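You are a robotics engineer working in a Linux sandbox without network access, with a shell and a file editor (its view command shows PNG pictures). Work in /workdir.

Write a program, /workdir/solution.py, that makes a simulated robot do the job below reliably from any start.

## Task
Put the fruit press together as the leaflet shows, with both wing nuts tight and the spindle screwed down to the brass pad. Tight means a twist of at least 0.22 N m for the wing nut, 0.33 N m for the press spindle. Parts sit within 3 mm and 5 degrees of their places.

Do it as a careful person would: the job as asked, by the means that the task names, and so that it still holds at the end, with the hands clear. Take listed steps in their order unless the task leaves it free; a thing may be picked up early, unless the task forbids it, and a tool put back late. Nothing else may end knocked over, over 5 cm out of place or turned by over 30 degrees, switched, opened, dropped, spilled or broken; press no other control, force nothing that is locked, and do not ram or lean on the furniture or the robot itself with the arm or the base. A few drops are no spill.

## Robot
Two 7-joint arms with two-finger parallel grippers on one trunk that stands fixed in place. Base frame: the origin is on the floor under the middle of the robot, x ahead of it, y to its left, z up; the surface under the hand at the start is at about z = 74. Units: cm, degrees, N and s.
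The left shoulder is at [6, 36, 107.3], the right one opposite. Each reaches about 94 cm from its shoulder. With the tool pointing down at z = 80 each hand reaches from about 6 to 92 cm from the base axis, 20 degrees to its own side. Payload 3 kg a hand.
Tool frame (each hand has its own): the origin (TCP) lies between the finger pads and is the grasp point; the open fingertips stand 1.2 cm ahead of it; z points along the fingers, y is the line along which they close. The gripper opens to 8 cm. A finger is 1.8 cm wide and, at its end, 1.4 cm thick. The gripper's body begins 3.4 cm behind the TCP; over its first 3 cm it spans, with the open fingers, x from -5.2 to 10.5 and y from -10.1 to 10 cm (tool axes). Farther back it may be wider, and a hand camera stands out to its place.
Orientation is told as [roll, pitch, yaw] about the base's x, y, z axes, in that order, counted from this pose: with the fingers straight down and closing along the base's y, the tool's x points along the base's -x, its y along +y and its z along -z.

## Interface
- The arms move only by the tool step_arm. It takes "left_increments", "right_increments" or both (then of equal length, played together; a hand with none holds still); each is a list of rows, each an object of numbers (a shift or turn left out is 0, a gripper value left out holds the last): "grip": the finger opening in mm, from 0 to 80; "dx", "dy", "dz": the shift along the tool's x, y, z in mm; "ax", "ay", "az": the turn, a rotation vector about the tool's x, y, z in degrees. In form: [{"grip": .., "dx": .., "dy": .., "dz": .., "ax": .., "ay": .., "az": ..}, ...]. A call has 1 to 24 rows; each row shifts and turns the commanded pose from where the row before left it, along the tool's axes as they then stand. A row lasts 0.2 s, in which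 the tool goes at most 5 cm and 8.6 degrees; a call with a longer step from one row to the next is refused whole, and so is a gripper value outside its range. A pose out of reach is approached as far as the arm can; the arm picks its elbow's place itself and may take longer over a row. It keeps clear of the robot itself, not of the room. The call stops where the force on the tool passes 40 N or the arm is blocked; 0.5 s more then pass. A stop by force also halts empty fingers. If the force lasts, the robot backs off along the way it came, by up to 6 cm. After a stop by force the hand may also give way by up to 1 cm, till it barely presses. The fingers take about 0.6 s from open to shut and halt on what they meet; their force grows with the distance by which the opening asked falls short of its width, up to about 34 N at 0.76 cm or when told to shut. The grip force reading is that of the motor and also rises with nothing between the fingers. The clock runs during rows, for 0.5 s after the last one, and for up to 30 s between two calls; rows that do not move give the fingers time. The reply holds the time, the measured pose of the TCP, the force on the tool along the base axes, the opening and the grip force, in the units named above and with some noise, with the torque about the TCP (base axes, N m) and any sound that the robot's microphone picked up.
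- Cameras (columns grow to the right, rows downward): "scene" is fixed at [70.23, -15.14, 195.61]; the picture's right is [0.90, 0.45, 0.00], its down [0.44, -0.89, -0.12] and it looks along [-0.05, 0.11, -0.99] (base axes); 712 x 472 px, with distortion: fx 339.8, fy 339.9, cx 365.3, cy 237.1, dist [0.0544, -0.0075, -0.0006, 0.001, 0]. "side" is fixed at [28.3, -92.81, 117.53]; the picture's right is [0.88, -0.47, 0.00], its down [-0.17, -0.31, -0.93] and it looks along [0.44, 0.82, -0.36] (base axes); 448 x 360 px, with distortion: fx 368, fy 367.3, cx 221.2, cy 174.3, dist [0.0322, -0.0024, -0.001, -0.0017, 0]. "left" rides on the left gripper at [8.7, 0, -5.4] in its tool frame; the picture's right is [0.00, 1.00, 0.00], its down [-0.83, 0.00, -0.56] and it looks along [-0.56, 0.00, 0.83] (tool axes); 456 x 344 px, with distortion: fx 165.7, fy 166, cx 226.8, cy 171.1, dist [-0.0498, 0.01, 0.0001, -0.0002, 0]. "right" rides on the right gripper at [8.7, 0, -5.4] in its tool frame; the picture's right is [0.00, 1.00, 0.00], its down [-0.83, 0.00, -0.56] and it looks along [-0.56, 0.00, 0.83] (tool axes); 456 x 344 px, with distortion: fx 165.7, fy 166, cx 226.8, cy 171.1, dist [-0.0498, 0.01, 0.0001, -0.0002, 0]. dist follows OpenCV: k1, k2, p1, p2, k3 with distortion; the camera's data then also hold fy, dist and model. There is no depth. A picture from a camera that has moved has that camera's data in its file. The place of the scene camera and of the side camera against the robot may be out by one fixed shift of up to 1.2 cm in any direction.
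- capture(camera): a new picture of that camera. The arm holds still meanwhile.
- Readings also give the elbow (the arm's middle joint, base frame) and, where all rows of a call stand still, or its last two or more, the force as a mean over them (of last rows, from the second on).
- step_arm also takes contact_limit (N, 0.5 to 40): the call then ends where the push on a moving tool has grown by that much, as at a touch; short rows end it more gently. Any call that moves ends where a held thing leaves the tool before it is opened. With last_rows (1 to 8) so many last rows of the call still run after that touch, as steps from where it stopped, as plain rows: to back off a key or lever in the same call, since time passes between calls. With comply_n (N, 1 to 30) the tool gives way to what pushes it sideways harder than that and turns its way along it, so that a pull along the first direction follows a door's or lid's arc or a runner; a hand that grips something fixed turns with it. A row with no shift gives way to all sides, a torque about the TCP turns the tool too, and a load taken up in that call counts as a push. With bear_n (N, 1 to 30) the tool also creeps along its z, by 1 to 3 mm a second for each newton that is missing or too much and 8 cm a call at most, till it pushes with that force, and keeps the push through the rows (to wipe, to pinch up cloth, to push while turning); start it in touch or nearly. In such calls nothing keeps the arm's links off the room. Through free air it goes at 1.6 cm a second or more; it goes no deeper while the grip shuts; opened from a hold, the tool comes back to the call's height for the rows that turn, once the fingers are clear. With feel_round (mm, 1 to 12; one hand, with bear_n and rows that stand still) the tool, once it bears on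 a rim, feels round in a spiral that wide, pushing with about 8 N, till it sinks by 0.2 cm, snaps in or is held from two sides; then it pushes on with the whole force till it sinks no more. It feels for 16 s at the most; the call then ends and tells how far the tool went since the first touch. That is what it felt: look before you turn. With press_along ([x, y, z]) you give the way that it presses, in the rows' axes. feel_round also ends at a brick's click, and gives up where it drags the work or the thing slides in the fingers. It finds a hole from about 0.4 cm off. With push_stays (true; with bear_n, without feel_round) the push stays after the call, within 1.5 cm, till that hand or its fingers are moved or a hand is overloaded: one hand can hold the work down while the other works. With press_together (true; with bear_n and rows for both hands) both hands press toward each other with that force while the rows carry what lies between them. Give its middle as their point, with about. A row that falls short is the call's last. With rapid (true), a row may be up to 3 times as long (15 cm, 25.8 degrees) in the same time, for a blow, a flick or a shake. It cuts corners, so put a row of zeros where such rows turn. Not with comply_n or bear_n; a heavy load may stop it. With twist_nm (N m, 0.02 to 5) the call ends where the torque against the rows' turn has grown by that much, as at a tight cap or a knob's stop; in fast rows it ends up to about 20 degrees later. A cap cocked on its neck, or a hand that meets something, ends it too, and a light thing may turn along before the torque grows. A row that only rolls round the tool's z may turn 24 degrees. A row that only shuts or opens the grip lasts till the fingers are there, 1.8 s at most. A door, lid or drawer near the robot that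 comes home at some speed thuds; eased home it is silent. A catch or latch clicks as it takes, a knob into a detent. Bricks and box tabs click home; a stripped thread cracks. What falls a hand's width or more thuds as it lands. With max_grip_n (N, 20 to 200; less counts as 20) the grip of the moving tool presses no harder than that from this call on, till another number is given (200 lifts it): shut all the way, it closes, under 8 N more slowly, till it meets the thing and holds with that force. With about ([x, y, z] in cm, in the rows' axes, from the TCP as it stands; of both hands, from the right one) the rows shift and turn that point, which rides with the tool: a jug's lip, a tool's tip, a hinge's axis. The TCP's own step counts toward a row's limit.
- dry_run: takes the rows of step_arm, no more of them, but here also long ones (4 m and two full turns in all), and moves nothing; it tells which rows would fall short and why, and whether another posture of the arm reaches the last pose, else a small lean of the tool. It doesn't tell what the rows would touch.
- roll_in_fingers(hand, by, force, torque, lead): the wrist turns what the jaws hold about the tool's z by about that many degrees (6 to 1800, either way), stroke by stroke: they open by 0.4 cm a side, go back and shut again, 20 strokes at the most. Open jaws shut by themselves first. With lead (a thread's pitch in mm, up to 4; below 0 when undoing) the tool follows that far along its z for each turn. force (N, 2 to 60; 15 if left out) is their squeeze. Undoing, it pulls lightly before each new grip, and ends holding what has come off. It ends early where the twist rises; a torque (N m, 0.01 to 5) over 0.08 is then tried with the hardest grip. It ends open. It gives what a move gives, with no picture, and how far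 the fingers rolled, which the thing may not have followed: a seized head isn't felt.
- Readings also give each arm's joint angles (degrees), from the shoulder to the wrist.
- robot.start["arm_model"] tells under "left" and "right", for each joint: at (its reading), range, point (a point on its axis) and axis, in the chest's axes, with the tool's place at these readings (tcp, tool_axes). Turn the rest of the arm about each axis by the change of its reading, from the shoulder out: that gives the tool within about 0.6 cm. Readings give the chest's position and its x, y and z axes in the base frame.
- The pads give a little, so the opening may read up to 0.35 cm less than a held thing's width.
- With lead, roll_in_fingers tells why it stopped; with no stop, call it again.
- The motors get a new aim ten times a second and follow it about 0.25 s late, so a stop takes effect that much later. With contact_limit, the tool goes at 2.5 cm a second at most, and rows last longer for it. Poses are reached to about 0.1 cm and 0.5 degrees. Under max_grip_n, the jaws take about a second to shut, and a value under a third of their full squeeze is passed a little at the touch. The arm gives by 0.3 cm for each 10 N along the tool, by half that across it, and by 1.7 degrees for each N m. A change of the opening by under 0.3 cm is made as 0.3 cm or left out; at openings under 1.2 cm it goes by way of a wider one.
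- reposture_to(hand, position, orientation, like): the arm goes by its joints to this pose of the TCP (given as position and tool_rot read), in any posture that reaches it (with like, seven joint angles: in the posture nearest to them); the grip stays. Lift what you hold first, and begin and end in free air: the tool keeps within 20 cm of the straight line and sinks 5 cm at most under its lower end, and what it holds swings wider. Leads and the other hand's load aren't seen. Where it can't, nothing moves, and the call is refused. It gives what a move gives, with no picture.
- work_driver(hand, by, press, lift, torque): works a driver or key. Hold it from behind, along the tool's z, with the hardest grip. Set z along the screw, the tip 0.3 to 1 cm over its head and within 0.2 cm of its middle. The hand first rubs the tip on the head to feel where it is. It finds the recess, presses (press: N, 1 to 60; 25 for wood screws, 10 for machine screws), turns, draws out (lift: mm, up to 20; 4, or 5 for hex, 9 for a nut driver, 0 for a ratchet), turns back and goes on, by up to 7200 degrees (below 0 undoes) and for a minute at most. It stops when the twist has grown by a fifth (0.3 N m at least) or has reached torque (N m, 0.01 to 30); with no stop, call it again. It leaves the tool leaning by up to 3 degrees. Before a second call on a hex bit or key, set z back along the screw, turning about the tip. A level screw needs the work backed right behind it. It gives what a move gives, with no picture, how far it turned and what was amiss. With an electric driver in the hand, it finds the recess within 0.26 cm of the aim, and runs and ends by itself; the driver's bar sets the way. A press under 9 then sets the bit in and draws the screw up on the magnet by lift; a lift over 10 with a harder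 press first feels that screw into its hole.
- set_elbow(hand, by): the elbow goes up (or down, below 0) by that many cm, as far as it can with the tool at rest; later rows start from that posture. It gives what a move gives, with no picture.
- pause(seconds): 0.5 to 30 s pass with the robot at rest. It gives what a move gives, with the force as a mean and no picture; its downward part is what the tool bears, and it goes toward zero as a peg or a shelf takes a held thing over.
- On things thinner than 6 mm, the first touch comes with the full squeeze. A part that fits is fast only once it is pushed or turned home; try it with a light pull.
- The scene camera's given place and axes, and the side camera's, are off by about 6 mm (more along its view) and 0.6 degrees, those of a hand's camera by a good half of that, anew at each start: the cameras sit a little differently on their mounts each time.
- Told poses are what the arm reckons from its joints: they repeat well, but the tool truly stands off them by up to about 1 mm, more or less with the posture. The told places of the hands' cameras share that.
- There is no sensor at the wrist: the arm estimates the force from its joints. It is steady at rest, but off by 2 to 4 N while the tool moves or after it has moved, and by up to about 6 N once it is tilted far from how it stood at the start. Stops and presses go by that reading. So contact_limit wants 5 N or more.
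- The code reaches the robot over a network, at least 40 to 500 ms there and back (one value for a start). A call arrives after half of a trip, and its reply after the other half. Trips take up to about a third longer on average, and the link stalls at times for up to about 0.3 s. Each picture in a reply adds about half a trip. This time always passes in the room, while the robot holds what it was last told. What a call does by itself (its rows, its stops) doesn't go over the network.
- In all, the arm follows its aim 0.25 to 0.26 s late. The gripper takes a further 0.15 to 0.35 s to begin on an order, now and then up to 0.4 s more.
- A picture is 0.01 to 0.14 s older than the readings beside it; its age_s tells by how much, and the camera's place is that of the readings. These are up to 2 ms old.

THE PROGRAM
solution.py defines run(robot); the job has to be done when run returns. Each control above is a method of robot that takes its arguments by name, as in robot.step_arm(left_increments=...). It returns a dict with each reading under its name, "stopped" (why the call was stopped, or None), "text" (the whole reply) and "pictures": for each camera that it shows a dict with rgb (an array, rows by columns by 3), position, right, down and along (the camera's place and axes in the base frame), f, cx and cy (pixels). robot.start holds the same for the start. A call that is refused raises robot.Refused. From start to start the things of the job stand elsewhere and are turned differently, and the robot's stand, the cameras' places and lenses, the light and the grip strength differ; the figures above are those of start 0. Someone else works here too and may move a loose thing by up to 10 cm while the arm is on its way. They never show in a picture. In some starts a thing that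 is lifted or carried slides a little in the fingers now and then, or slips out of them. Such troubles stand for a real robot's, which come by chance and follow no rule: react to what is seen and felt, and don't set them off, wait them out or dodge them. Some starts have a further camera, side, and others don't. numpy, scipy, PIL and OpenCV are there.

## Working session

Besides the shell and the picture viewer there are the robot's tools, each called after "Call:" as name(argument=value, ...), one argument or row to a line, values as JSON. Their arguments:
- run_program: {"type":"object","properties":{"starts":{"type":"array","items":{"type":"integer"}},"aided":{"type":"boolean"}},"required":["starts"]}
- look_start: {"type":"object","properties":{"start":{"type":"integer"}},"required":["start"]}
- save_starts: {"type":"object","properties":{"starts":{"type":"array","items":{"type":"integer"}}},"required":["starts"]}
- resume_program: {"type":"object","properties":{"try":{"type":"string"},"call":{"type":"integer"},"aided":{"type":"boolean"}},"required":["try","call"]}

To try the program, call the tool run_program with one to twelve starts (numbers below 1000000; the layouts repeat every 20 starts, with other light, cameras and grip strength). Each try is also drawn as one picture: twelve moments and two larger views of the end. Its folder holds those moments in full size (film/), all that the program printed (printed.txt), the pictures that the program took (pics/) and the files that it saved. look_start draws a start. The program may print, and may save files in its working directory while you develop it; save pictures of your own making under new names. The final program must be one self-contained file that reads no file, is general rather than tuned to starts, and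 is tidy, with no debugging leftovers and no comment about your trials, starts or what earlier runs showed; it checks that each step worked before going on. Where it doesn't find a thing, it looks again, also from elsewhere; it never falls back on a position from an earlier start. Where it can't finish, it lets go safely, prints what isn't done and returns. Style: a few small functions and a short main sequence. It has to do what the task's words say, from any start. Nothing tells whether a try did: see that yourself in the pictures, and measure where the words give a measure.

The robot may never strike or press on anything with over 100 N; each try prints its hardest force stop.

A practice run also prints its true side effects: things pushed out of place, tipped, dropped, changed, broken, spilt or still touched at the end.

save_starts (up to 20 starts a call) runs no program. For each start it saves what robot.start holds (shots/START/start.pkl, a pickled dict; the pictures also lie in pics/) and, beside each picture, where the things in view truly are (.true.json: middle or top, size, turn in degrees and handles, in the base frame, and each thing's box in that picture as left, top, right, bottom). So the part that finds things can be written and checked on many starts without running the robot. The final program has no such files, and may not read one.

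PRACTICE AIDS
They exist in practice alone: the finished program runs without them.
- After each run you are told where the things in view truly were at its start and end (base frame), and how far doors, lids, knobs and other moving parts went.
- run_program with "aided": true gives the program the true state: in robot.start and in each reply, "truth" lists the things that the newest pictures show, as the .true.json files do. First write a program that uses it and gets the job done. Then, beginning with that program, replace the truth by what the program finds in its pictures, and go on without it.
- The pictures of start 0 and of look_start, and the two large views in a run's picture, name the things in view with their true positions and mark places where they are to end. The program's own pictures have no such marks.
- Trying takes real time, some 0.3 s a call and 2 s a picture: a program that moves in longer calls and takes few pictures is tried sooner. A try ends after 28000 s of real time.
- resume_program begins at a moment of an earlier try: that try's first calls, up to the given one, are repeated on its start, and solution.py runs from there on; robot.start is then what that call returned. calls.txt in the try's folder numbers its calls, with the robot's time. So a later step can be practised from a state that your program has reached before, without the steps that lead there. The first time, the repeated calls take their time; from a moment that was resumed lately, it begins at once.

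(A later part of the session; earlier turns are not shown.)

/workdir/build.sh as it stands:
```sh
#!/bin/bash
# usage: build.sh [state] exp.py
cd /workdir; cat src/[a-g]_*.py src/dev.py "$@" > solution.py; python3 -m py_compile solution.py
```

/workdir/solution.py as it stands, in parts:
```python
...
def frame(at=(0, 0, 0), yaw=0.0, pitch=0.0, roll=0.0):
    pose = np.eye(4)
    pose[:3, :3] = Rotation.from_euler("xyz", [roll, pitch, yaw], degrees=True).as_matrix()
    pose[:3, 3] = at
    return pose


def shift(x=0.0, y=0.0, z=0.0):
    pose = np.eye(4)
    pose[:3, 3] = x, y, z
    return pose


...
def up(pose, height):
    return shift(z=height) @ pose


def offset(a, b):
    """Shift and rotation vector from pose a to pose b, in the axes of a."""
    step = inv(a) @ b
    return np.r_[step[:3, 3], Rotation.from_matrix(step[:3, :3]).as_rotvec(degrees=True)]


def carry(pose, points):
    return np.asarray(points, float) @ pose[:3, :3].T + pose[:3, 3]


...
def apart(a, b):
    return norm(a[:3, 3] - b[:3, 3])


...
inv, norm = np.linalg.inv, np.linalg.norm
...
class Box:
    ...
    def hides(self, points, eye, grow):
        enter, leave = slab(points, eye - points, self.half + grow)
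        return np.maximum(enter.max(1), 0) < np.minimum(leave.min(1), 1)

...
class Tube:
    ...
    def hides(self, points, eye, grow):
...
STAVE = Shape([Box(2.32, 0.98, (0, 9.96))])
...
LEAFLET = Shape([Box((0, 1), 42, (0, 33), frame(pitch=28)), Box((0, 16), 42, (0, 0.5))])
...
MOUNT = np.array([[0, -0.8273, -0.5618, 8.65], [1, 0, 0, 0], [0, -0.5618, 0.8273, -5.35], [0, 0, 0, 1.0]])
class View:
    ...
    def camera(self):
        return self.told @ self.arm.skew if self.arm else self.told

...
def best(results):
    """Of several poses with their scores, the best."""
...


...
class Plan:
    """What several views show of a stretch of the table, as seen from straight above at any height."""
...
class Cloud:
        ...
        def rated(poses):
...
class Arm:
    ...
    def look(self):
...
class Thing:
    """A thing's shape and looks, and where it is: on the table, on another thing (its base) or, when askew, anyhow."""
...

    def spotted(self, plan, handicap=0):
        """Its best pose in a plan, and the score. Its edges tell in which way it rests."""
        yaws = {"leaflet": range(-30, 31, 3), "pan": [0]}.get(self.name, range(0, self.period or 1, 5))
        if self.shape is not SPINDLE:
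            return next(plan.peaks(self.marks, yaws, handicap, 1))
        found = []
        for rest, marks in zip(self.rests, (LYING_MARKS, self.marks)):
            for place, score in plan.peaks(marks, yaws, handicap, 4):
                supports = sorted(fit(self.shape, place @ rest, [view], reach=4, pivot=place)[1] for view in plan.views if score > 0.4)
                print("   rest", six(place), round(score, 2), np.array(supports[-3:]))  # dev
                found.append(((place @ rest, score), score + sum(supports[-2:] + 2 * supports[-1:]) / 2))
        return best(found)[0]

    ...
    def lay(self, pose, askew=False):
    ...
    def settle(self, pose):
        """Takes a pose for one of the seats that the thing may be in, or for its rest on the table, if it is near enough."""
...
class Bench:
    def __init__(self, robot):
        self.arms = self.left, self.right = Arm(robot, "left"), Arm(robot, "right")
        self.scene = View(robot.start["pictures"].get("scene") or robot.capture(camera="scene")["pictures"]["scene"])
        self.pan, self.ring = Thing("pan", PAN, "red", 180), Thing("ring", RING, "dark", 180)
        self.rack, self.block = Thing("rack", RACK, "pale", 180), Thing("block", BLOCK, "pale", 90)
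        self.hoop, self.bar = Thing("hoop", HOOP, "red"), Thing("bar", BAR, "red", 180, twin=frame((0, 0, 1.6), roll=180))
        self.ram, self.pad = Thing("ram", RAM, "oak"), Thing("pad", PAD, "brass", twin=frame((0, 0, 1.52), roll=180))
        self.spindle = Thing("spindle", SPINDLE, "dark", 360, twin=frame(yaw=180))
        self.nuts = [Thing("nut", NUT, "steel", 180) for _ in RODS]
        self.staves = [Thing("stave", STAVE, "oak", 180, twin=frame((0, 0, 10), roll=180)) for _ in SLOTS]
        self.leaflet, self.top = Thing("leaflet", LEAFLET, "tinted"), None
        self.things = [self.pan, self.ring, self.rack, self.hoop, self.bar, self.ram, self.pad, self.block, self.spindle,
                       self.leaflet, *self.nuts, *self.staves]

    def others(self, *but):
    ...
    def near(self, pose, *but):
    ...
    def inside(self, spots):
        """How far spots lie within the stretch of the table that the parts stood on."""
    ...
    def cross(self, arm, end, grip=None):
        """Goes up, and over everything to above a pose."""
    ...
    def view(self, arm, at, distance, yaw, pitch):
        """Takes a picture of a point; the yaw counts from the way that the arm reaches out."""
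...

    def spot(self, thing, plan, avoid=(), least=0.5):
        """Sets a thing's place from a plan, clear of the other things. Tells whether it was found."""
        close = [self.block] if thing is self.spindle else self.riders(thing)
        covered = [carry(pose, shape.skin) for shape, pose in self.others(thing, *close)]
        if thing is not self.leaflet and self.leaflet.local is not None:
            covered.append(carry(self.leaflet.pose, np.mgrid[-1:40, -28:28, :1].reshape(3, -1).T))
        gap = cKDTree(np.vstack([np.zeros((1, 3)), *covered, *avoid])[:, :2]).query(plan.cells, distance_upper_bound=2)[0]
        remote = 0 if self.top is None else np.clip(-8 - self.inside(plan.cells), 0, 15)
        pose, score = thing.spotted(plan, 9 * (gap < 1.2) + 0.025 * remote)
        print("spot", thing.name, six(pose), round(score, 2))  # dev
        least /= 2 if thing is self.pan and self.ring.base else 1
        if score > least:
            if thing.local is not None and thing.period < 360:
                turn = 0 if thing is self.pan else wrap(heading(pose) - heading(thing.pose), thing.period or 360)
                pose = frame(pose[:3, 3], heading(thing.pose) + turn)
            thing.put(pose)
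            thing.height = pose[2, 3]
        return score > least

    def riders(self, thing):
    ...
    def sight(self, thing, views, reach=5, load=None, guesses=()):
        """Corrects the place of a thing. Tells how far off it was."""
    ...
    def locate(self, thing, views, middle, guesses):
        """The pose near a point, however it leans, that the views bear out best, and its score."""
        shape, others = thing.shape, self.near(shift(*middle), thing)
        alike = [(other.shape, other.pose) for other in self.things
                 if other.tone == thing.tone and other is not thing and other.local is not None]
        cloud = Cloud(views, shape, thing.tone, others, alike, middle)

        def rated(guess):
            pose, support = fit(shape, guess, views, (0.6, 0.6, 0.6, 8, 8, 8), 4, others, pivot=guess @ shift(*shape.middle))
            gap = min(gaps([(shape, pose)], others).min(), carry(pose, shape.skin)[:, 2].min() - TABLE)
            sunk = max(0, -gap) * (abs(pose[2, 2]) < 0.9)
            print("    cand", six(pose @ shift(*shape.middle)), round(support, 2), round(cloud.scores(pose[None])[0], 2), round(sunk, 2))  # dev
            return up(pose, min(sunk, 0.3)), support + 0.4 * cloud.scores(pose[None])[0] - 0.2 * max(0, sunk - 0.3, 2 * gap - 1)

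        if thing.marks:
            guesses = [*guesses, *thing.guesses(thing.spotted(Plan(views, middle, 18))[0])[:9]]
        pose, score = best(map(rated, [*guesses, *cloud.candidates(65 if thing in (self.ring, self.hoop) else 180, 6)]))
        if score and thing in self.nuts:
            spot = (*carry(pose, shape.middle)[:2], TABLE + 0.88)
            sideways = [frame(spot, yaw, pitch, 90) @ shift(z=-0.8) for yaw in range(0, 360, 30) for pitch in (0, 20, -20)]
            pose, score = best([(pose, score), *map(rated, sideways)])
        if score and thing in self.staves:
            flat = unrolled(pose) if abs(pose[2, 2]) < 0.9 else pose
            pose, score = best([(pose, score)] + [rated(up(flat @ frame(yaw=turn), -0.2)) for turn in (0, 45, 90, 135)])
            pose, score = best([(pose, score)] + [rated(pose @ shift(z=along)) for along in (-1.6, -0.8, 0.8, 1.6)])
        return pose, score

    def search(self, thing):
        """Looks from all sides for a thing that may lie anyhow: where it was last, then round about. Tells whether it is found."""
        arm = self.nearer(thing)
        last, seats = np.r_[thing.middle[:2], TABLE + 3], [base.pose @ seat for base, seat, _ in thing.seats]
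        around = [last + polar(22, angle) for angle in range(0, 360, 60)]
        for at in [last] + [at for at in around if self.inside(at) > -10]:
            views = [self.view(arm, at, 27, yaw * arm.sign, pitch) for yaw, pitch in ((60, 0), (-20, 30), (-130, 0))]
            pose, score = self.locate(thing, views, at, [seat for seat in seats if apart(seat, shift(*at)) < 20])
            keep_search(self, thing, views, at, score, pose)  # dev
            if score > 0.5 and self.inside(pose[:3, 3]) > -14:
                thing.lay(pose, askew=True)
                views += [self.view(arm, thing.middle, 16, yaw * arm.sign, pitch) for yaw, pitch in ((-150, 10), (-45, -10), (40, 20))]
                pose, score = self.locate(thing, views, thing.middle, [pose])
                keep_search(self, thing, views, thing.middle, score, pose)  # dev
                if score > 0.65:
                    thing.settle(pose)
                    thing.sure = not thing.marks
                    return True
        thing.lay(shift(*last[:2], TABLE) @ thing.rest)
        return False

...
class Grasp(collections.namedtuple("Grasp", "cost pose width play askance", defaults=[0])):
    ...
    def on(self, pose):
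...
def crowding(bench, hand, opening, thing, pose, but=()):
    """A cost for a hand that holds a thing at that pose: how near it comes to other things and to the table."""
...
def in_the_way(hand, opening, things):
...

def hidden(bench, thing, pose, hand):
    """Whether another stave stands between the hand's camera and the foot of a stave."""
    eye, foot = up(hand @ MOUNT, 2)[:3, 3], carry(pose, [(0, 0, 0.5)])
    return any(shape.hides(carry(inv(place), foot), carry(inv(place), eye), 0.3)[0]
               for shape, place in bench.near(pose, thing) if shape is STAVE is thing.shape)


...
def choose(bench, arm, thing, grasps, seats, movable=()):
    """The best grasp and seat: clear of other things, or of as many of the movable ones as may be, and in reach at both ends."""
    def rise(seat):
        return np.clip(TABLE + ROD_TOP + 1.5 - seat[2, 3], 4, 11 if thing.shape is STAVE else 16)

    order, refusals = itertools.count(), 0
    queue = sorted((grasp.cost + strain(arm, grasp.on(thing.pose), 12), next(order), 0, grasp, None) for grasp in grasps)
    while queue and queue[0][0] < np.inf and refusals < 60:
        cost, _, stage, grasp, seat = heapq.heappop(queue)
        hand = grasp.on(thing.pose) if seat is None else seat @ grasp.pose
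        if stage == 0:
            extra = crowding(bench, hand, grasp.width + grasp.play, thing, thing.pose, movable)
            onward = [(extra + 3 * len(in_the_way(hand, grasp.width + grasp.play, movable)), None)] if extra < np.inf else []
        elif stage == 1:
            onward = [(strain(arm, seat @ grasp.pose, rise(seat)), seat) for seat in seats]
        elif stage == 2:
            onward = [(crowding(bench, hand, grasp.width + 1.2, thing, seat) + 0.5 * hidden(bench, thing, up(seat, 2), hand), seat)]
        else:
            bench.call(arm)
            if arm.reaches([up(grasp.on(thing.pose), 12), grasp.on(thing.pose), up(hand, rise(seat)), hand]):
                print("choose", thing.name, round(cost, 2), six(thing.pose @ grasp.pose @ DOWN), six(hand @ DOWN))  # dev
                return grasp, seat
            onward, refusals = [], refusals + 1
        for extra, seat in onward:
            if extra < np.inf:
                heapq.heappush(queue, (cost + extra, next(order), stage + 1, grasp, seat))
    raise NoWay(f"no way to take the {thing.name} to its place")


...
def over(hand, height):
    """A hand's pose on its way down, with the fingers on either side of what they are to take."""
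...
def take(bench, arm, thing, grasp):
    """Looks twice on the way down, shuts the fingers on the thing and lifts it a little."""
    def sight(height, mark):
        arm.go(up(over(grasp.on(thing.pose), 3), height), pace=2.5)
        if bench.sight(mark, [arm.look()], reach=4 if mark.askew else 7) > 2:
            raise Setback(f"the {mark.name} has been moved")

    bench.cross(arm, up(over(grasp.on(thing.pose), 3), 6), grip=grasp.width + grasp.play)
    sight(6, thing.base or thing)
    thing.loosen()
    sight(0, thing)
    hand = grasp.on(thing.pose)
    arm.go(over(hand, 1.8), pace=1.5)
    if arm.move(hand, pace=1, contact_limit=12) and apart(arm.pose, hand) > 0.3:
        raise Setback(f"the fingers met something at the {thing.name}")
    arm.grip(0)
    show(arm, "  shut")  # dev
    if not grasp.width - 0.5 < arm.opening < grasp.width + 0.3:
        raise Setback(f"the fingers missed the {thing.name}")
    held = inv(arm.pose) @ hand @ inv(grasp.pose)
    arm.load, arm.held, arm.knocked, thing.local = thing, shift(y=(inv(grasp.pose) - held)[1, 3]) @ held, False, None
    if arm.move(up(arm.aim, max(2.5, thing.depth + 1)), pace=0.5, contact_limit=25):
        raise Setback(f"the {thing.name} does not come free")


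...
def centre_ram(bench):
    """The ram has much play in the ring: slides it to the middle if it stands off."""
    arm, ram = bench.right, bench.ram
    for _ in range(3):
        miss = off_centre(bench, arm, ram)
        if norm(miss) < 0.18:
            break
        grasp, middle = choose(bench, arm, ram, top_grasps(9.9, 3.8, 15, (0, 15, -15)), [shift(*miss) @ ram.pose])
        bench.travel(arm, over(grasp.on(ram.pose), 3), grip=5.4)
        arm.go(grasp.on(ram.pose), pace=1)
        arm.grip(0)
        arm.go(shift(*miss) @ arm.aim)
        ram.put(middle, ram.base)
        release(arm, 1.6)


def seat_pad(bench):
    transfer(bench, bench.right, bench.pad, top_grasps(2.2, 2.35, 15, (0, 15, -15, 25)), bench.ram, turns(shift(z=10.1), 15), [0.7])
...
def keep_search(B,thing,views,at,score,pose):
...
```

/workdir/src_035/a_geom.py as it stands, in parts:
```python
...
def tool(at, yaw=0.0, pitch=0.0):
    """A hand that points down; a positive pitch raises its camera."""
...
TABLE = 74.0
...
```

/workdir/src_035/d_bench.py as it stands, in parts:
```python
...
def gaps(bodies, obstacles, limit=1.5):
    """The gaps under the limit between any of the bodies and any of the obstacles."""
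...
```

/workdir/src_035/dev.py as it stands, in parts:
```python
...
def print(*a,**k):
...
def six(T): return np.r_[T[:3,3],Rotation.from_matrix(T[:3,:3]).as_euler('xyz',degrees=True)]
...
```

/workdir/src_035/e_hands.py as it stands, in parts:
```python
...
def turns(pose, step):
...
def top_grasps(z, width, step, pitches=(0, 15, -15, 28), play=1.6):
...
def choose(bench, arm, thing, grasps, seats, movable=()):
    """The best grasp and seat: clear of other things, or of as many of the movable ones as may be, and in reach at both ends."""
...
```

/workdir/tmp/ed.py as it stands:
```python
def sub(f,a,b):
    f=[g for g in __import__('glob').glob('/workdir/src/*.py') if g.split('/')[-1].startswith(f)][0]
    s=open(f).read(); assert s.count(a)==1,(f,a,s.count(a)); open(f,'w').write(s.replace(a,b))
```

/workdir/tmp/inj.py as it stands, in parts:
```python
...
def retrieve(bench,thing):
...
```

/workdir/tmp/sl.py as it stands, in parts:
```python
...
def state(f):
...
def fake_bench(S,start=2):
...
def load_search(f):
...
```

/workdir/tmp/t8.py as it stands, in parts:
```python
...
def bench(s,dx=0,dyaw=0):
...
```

```bash
cd /workdir && cat > tmp/e55.py <<'E'
from ed import sub
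sub('d_','''    def spot(self, thing, plan, avoid=(), least=0.5):
        """Sets a thing's place from a plan, clear of the other things. Tells whether it was found."""
        close = [self.block] if thing is self.spindle else self.riders(thing)
''','''    def handicap(self, thing, plan, avoid=()):
        """For each cell of a plan, what speaks against the thing being there: other things, and lying far out."""
        close = [self.block] if thing is self.spindle else self.riders(thing)
''')
sub('d_','''        remote = 0 if self.top is None else np.clip(-8 - self.inside(plan.cells), 0, 15)
        pose, score = thing.spotted(plan, 9 * (gap < 1.2) + 0.025 * remote)
''','''        return 9 * (gap < 1.2) + (0 if self.top is None else 0.025 * np.clip(-8 - self.inside(plan.cells), 0, 15))

    def spot(self, thing, plan, avoid=(), least=0.5):
        """Sets a thing's place from a plan. Tells whether it was found."""
        pose, score = thing.spotted(plan, self.handicap(thing, plan, avoid))
''')
sub('d_','def spotted(self, plan, handicap=0):','def spotted(self, plan, handicap):')
sub('d_','''        shape, others = thing.shape, self.near(shift(*middle), thing)
        alike = [(other.shape, other.pose) for other in self.things
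                 if other.tone == thing.tone and other is not thing and other.local is not None]
''','''        shape, others = thing.shape, self.near(shift(*middle), thing)
        alike = self.others(thing, *(other for other in self.things if other.tone not in (thing.tone, thing in self.nuts and "dark")))
''')
sub('d_','''            guesses = [*guesses, *thing.guesses(thing.spotted(Plan(views, middle, 18))[0])[:9]]
''','''            plan = Plan(views, middle, 18)
            guesses = [*guesses, *thing.guesses(thing.spotted(plan, self.handicap(thing, plan))[0])[:9]]
''')
sub('d_','''        if score and thing in self.staves:
''','''        if score and thing is self.spindle:
            swings = [shift(z=7.55) @ frame(pitch=pitch) @ shift(z=-7.55) for pitch in range(15, 360, 15)]
            pose, score = best([(pose, score)] + [rated(pose @ swing) for swing in swings])
        if score and thing in self.staves:
''')
sub('d_','''            if score > 0.5 and self.inside(pose[:3, 3]) > -14:
                thing.lay(pose, askew=True)
                views += [self.view(arm, thing.middle, 16, yaw * arm.sign, pitch) for yaw, pitch in ((-150, 10), (-45, -10), (40, 20))]
                pose, score = self.locate(thing, views, thing.middle, [pose])
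                keep_search(self, thing, views, thing.middle, score, pose)  # dev
                if score > 0.65:
                    thing.settle(pose)
                    thing.sure = not thing.marks
                    return True
''','''            for _ in range(3):
                if score < 0.5 or self.inside(pose[:3, 3]) < -14:
                    break
                thing.lay(pose, askew=True)
                views[3:] = [self.view(arm, thing.middle, 16, yaw * arm.sign, pitch) for yaw, pitch in ((-150, 10), (-45, -10), (40, 20))]
                pose, score = self.locate(thing, views, thing.middle, [pose])
                keep_search(self, thing, views, thing.middle, score, pose)  # dev
                if score < 0.65:
                    break
                if norm(carry(pose, thing.shape.middle) - thing.middle) < 5:
                    thing.settle(pose)
                    thing.sure = not thing.marks
                    return True
''')
# hidden
sub('e_','''def hidden(bench, thing, pose, hand):
    """Whether another stave stands between the hand's camera and the foot of a stave."""
    eye, foot = up(hand @ MOUNT, 2)[:3, 3], carry(pose, [(0, 0, 0.5)])
    return any(shape.hides(carry(inv(place), foot), carry(inv(place), eye), 0.3)[0]
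               for shape, place in bench.near(pose, thing) if shape is STAVE is thing.shape)
''','''def hidden(points, hand, obstacles):
    """Whether the obstacles hide most of the points from a hand's camera."""
    eye, covered = (hand @ MOUNT)[:3, 3], np.zeros(len(points), bool)
    for shape, place in obstacles:
        covered |= shape.hides(carry(inv(place), points), carry(inv(place), eye), 0.3)
    return covered.mean() > 0.8


def out_of_sight(bench, thing, hand):
    return hidden(carry(thing.pose, thing.shape.skin), hand, bench.near(thing.pose, thing, *bench.riders(thing)))
''')
sub('e_','''            onward = [(extra + 3 * len(in_the_way(hand, grasp.width + grasp.play, movable)), None)] if extra < np.inf else []
''','''            if extra < np.inf:
                extra += 3 * len(in_the_way(hand, grasp.width + grasp.play, movable)) + out_of_sight(bench, thing, over(hand, 3))
            onward = [(extra + sum(apart(hand, other) < 2 and norm(offset(hand, other)[3:]) < 40 for other in bench.failed), None)]
''')
sub('e_','''            onward = [(crowding(bench, hand, grasp.width + 1.2, thing, seat) + 0.5 * hidden(bench, thing, up(seat, 2), hand), seat)]
''','''            staves = [(shape, place) for shape, place in bench.near(seat, thing) if shape is STAVE is thing.shape]
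            blind = hidden(carry(seat, [(0, 0, 2.5)]), up(hand, 2), staves)
            onward = [(crowding(bench, hand, grasp.width + 1.2, thing, seat) + 0.5 * blind, seat)]
''')
sub('e_','''        if bench.sight(mark, [arm.look()], reach=4 if mark.askew else 7) > 2:
''','''        if not out_of_sight(bench, mark, arm.pose) and bench.sight(mark, [arm.look()], reach=4 if mark.askew else 7) > 2:
''')
sub('e_','''    bench.cross(arm, up(over(grasp.on(thing.pose), 3), 6), grip=grasp.width + grasp.play)
''','''    bench.failed.append(grasp.on(thing.pose))
    bench.cross(arm, up(over(grasp.on(thing.pose), 3), 6), grip=grasp.width + grasp.play)
''')
sub('e_','''    held = inv(arm.pose) @ hand @ inv(grasp.pose)
''','''    bench.failed.clear()
    held = inv(arm.pose) @ hand @ inv(grasp.pose)
''')
sub('d_','''        self.leaflet, self.top = Thing("leaflet", LEAFLET, "tinted"), None
''','''        self.leaflet, self.top, self.failed = Thing("leaflet", LEAFLET, "tinted"), None, []
''')
E
python3 tmp/e55.py && ./build.sh && python3 tmp/flake.py solution.py; (python3 tmp/t47.py nut,spindle 035_start10 031_start47 > tmp/t47_a.txt &  python3 tmp/t47.py nut,spindle 035_start3 035_start6 031_start51 033_start17 > tmp/t47_b.txt; wait); cat tmp/t47_a.txt tmp/t47_b.txt | cut -c1-150
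```

```text
undefined STATE in restore
unused ['ROD', 'lit', 'radii', 'restore', 'run', 'save', 'time', 'x']
long [1034, 1099, 1203, 1287, 1800, 1838, 1839, 1841, 1858, 1861, 1866, 1867, 1872, 1877]
031_start47/search_02 nut 3 [ 62.9 -29.   75.    2.4] 0.84 WAS [ 45.9 -30.5  75.9  50.1] 4s
031_start47/search_03 nut 3 [ 81.2 -18.2  76.2  67.5] 0.36 WAS [ 85.3 -12.7  84.   53.7] 4s
031_start47/search_04 nut 3 [ 62.8 -27.8  75.8  71.7] 0.78 WAS [ 63.4 -27.7  75.5  65.3] 5s
031_start47/search_05 nut 6 [ 62.9 -29.   75.    1.3] 0.9  8s
035_start10/search_04 nut 3 [ 47.9 -22.1  75.    2.8] 0.97 WAS [ 40.6 -35.8  75.4 104.1] 5s
035_start10/search_05 nut 6 [ 47.9 -22.1  75.    1.7] 0.91  8s
035_start10/search_06 nut 3 [ 48.  -22.2  74.9   2.3] 0.88 WAS [ 56.8 -10.   80.4  43.7] 5s
035_start10/search_07 nut 6 [ 48.  -22.2  75.    1.6] 0.96 WAS [ 57.7 -10.1  80.  112.5] 10s
035_start10/search_08 nut 3 [ 59.1 -10.2  85.2 111.2] 0.0 WAS [66.5 -9.8 80.5 43.8] 2s
035_start10/search_09 nut 6 [ 48.8 -22.7  75.5  59. ] 0.77 WAS [ 49.3 -22.4  75.7  57.6] 10s
035_start10/search_10 nut 3 [ 48.  -22.2  75.    1.7] 0.9  8s
035_start10/search_11 nut 6 [ 48.  -22.2  75.    2.8] 0.85  13s
035_start10/search_12 nut 3 [ 41.8 -11.3  74.9   0.5] 0.83  5s
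035_start10/search_13 nut 6 [ 41.8 -11.3  75.    0.3] 0.82  11s
035_start10/search_14 spindle 3 [ 42.  -41.2  75.1  83.5] 1.04  8s
035_start10/search_15 spindle 6 [ 42.  -41.2  75.1  82.7] 0.98  14s
035_start10/search_16 spindle 3 [ 66.2 -31.4  76.7 110.7] 1.06 WAS [ 63.1 -32.4  78.7 170.8] 7s
035_start10/search_17 spindle 6 [ 66.2 -31.4  76.8 111.1] 1.02 WAS [ 63.  -32.3  78.7 171.4] 15s
031_start51/search_02 nut 3 [ 56.  -26.   74.9   2.1] 0.91 WAS [ 55.8 -25.8  75.   83.7] 5s
031_start51/search_03 nut 6 [ 56.  -26.   74.9   1.4] 0.86 WAS [ 55.9 -26.   75.3  60.1] 10s
031_start51/search_04 nut 3 [ 56.  -26.   75.    2.4] 0.81 WAS [ 56.3 -27.1  75.2  71.8] 5s
031_start51/search_05 nut 6 [ 56.  -26.   74.9   2.8] 0.81 WAS [ 55.9 -26.   74.9  17.5] 10s
031_start51/search_06 nut 3 [ 56.  -26.   75.    1.4] 0.8 WAS [ 55.4 -27.2  75.   85.6] 5s
031_start51/search_07 nut 6 [ 56.  -26.   74.9   2.7] 0.82 WAS [ 55.4 -27.3  75.2  77.6] 10s
031_start51/search_08 nut 3 [ 86.3 -18.5  81.5 137.2] 0.3 WAS [ 86.2 -18.6  82.   51.4] 4s
031_start51/search_09 nut 3 [84.6 -3.2 75.1 95.9] 0.33 WAS [84.4 -4.  78.1 73.3] 4s
033_start17/search_12 nut 3 [ 47.2 -11.9  74.9   0.6] 0.93  6s
033_start17/search_13 nut 6 [ 47.3 -11.9  75.    1.2] 0.83  13s
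035_start3/search_08 nut 3 [55.8  6.8 75.1  3.9] 0.9  6s
035_start3/search_09 nut 6 [55.8  6.8 75.1  0.8] 0.87  12s
035_start3/search_10 spindle 3 [ 73.1 -48.   75.   85.3] 0.98  6s
035_start3/search_11 spindle 6 [ 76.9 -47.7  72.   11.6] 0.92 WAS [ 73.1 -48.1  75.1  86. ] 17s
035_start3/search_12 spindle 3 [ 60.  -39.4  78.8   1.1] 1.2  6s
035_start3/search_13 spindle 6 [ 60.  -39.4  78.8   0.9] 1.18  13s
035_start6/search_04 nut 3 [ 48.4 -11.1  74.9   2. ] 0.81  6s
035_start6/search_05 nut 6 [ 48.4 -11.1  74.9   0.5] 0.85  14s
035_start6/search_06 spindle 3 [ 50.5 -45.4  78.8   0.7] 1.22  7s
035_start6/search_07 spindle 6 [ 50.5 -45.4  78.8   1. ] 1.21  11s
```

```bash
cd /workdir && cat > tmp/e56.py <<'E'
from ed import sub
sub('d_','''            gap = min(gaps([(shape, pose)], others).min(), carry(pose, shape.skin)[:, 2].min() - TABLE)
            sunk = max(0, -gap) * (abs(pose[2, 2]) < 0.9)
''','''            gap, height = gaps([(shape, pose)], others).min(), carry(pose, shape.skin)[:, 2].min() - TABLE
            sunk, floating = max(0, -height, -gap * (abs(pose[2, 2]) < 0.9)), min(gap, height)
''')
sub('d_','2 * gap - 1)','2 * floating - 1)')
sub('g_','''        except Setback as setback:
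            print(f"Setback with {name}: {setback}.")
''','''        except (Setback, ArithmeticError, ValueError) as setback:
            if not isinstance(setback, Setback): import traceback; print("Setback BUG", traceback.format_exc())  # dev
            print(f"Setback with {name}: {setback}.")
''')
E
python3 tmp/e56.py; ./build.sh; (python3 tmp/t47.py spindle 035_start3/search_1[01] 035_start3/search_11 035_start10/search_17 > tmp/t47_a.txt; python3 tmp/t47.py pad,ram,bar,ring,hoop 03 >> tmp/t47_a.txt &  timeout 500 python3 tmp/t47.py stave 03 > tmp/t47_b.txt; wait); grep -c . tmp/t47_a.txt tmp/t47_b.txt; grep -h "WAS\|spindle" tmp/t47_a.txt tmp/t47_b.txt | cut -c1-150
```

```text
tmp/t47_a.txt:66
tmp/t47_b.txt:24
035_start10/search_17 spindle 6 [ 66.2 -31.4  76.8 111.1] 1.02 WAS [ 63.  -32.3  78.7 171.4] 17s
035_start3/search_11 spindle 6 [ 73.1 -48.1  75.1  86. ] 0.9  13s
```

```bash
cd /workdir; grep -c . tmp/t47_a.txt tmp/t47_b.txt; grep -h "WAS" tmp/t47_a.txt tmp/t47_b.txt | cut -c1-150; diff -rq src src_035; python3 tmp/flake.py solution.py; ps aux | grep t47 | head
```

```text
tmp/t47_a.txt:66
tmp/t47_b.txt:24
035_start10/search_17 spindle 6 [ 66.2 -31.4  76.8 111.1] 1.02 WAS [ 63.  -32.3  78.7 171.4] 17s
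Files src/d_bench.py and src_035/d_bench.py differ
Files src/e_hands.py and src_035/e_hands.py differ
Files src/g_job.py and src_035/g_job.py differ
undefined STATE in restore
unused ['ROD', 'lit', 'radii', 'restore', 'run', 'save', 'time', 'x']
long [1034, 1099, 1203, 1287, 1800, 1839, 1840, 1842, 1859, 1862, 1867, 1868, 1873, 1878]
agent    10783  0.0  0.0   4320  2628 ?        S    00:31   0:00 grep t47
```

```bash
cd /workdir && cat > tmp/t48.py <<'E'
from mf import *
import time
f=sorted(glob.glob('runs/035_start16/state_*.txt'))[-1]
B=fake_bench(state(f));B.call=lambda a:None
g=top_grasps(2.2, 2.35, 15, (0, 15, -15, 25))
for k in range(4):
    t=time.time();gr,seat=choose(B,B.right,B.pad,g,[B.ram.pose@s for s in turns(shift(z=10.1),15)]);h=gr.on(B.pad.pose);print(out_of_sight(B,B.pad,over(h,3)),time.time()-t);B.failed.append(h)
for run in ('034_start112','034_start115'):
    n=0;bad=0
    for f in sorted(glob.glob(f'runs/{run}/state_*.txt'))[3:6]:
        B=fake_bench(state(f));B.call=lambda a:None
        for s in B.staves:
            for yaw in (0,180):
                for pitch in (0,15,-15):
                    h=s.pose@tool((0,0,9.6),yaw,pitch);n+=1;bad+=out_of_sight(B,s,over(h,3))+out_of_sight(B,s.base,up(over(h,3),6))
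    print(run,n,bad)
B,th,V,d=load_search('runs/035_start10/search_17.pkl');B.call=lambda a:None
pose,score=B.locate(th,V,d['at'],[th.pose]);th.settle(pose);print(th.askew,six(th.pose))
B.search=lambda t:True
sl.take=lambda *a:print('take');sl.set_down=lambda *a:print('set down')
t=time.time();retrieve(B,th);print(time.time()-t)
E
python3 tmp/t48.py 2>&1 | grep -v "cand\|rest \[" | cut -c1-170
```

```text
choose pad 1.54 [ 40.09 -39.51  76.2    0.     0.   180.  ] [55.71  3.49 89.4   0.    0.   87.1 ]
False 0.2489762306213379
choose pad 2.32 [ 40.09 -39.51  76.2    0.     0.     0.  ] [55.71  3.49 89.4   0.    0.   87.1 ]
True 0.3724503517150879
choose pad 2.54 [ 40.09 -39.51  76.2    0.     0.   180.  ] [55.71  3.49 89.4   0.    0.   87.1 ]
False 0.2620677947998047
choose pad 3.32 [ 40.09 -39.51  76.2    0.     0.     0.  ] [55.71  3.49 89.4   0.    0.   87.1 ]
True 0.39229464530944824
034_start112 216 0
034_start115 216 1
True [  70.15  -30.93   78.29  157.82  -67.16 -148.94]
  lies spindle [  66.18  -31.43   76.75  157.82  -67.16 -148.94]
choose spindle 1.32 [ 67.38 -31.42  78.1    8.43  -1.3   10.28] [ 65.44 -51.17  75.68   0.    25.2   30.  ]
  in the way 0
take
set down
0.5276494026184082
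```

```bash
cd /workdir && cat > final.sh <<'E'
#!/bin/bash
cd /workdir; cat src/[a-g]_*.py | grep -v '# dev$' > ${1:-solution.py}; python3 -m py_compile ${1:-solution.py}
E
chmod +x final.sh; ./final.sh tmp/final.py; wc tmp/final.py; python3 tmp/flake.py tmp/final.py; awk 'length>130{print FILENAME":"FNR": "length": "$0}' src/[a-g]_*.py | grep -v '# dev$' | cut -c1-200; awk 'length>120' tmp/final.py | wc -l
```

```text
 1783 11207 89721 tmp/final.py
unused ['ROD', 'radii', 'run', 'x']
long [1023, 1187, 1270, 1760]
src/b_view.py:119: 137:             return np.concatenate([((view.pixels(carry(pose, points), view.told @ skew if calibrate else None) - found) * normals).sum(1)
src/b_wplan.py:30: 132:                 hole=ramp(cv2.morphologyEx(g, cv2.MORPH_BLACKHAT, cv2.getStructuringElement(cv2.MORPH_ELLIPSE, (5, 5))), 0.05, 0.5),
src/b_wplan.py:54: 134:                 for name, tone in tones(cv2.remap(view.soft, u, v, cv2.INTER_LINEAR, borderMode=cv2.BORDER_REPLICATE), table).items():
src/b_wplan.py:100: 135:     "block": [("pale", 3.6, 0.7, frames((4.8, 4.8), (3.4, 3.4))), ("pale", 3.6, -0.4, rounds(0.3)), ("bare", 1.6, 0.3, frames((9, 9))),
src/b_xcloud.py:42: 131:         steps[:, :3, 3] = pivots - (steps[:, :3, :3] @ pivots[..., None])[..., 0] + self.random.normal(0, 0.5 * size, pivots.shape)
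src/c_arm.py:107: 136:         return [nudge([*six[:5], 0]) @ frame(yaw=six[5]) @ DOWN for six in first + np.outer(np.cumsum(weights) / weights.sum(), change)]
src/c_arm.py:144: 139:         self.order(self.robot.reposture_to, hand=self.side, position=high[:3, 3].tolist(), orientation=[0, 0, float(heading(high @ DOWN))],
src/d_bench.py:38: 135:                 supports = sorted(fit(self.shape, place @ rest, [view], reach=4, pivot=place)[1] for view in plan.views if score > 0.4)
src/d_bench.py:262: 133:         views = [self.view(arm, at, *spec) for spec in ((19, 0, 30), (15, 70 * arm.sign, 0), (14, 0, -15), (15, -100 * arm.sign, 0))]
src/d_bench.py:281: 136:         height, turn = 0.04 if views[0].arm.calibrated else 0.6, bool(thing.period) * (1.5 if thing is self.ring and thing.base else 10)
src/d_bench.py:285: 143:             leaning = best(result(thing.pose @ frame(roll=roll), (0.3, 0.3, 0.04, 3, 3, 6)) for roll in (0, 4, -4)[:1 if support > 0.6 else 3])
src/d_bench.py:306: 137:             views.append(self.view(arm, at + (0, 0, 7 if thing is self.pan else 2), 24 if thing is self.pan else 20, 30 * arm.sign, -10))
src/d_bench.py:343: 134:         alike = self.others(thing, *(other for other in self.things if other.tone not in (thing.tone, thing in self.nuts and "dark")))
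src/d_bench.py:351: 133:             return up(pose, min(sunk, 0.3)), support + 0.4 * cloud.scores(pose[None])[0] - 0.2 * max(0, sunk - 0.3, 2 * floating - 1)
src/d_bench.py:371: 131:         """Looks from all sides for a thing that may lie anyhow: where it was last, then round about. Tells whether it is found."""
src/d_bench.py:383: 138:                 views[3:] = [self.view(arm, thing.middle, 16, yaw * arm.sign, pitch) for yaw, pitch in ((-150, 10), (-45, -10), (40, 20))]
src/e_hands.py:14: 139:     "stave": [(0.1 * abs(z - 6.5), frame((0, 0, z), yaw), width) for z in (1.2, 3.5, 5, 6.5, 8.8) for yaw, width in ((0, 1.0), (90, 2.4))],
src/e_hands.py:19: 134:     "bar": [(0.2 * abs(x), frame((x, 0, 0.8), roll=roll), width) for x in (-6, -3, 0, 3, 6) for roll, width in ((0, 3.2), (90, 1.6))],
src/e_hands.py:47: 141:             for cost, pose, width in grasps if lean(thing.pose @ pose @ DOWN) < 44 for back in (0.2, 0.6, 0.9, 1.15) for askance in askances]
src/e_hands.py:54: 131:     obstacles, own = [(shape, place) for shape, place in bench.others(thing, *but) if apart(place, hand) < 45], (thing.shape, pose)
src/e_hands.py:92: 134:     return any(strain(arm, pose @ grasp.pose, 12) < limit and crowding(bench, pose @ grasp.pose, grasp.width + 2, thing, pose) < limit
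src/e_hands.py:110: 131:             onward = [(extra + sum(apart(hand, other) < 2 and norm(offset(hand, other)[3:]) < 40 for other in bench.failed), None)]
src/e_hands.py:131: 144: ASIDE = [(0, 0, 0), (0, 0, 0), (0.15, 0, 0), (-0.15, 0, 0), (0, 0.15, 0), (0, -0.15, 0), (0.35, 0, 0), (-0.35, 0, 0), (0, 0, 0.7), (0, 0, -0.7)]
src/e_hands.py:180: 138:     return best(fit(shape, view.hand @ slide @ inv(view.hand) @ pose, [view], spread, reach, others, pivot=view.hand) for slide in slides)
src/e_hands.py:188: 135:         pose, support = best(fit(shape, before @ frame(yaw=yaw), [view], (0.08, 0.08, 0.08, 0, 0, 3), 6, others) for yaw in (0, 4, -4))
src/f_screw.py:8: 136:     return [shift(*axis, -lead * part / 360) @ frame(yaw=-part) @ shift(*-axis) @ hand for part in np.linspace(0, angle, count + 1)[1:]]
src/f_screw.py:53: 132:     """Turns the load by half turns until it is tight, gripping it between those heights. It is to take about the expected turns."""
src/f_screw.py:59: 134:         stopped = arm.send(arm.rows(stroke(arm.aim, axis, angle, lead, 22.5 if turned < 0.6 * expected - 0.5 else 11)), twist_nm=0.45)
src/g_job.py:19: 138:     transfer(bench, arm, stave, grasps, base, [turn for seat in seats for turn in turns(seat, 180)], [1.6 if base is bench.ring else 2.0])
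src/g_job.py:30: 134:         move_stave(bench, left, stave, ring, [socket for socket in free if right.stretch(ring.pose @ socket @ tool((0, 0, 20))) < -4])
src/g_job.py:41: 137:     transfer(bench, bench.right, bench.ram, top_grasps(10.1, 3.8, 15), bench.ring, turns(inv(bench.ring.pose) @ middle, 15), [10.9, 2.0])
src/g_job.py:61: 132:     transfer(bench, bench.right, bench.pad, top_grasps(2.2, 2.35, 15, (0, 15, -15, 25)), bench.ram, turns(shift(z=10.1), 15), [0.7])
src/g_job.py:197: 144:     nuts = sorted((nut for nut in bench.nuts if not nut.base), key=lambda nut: np.inf if nut.local is None else nut.pose[1, 3] - nut.pose[0, 3])
69
```

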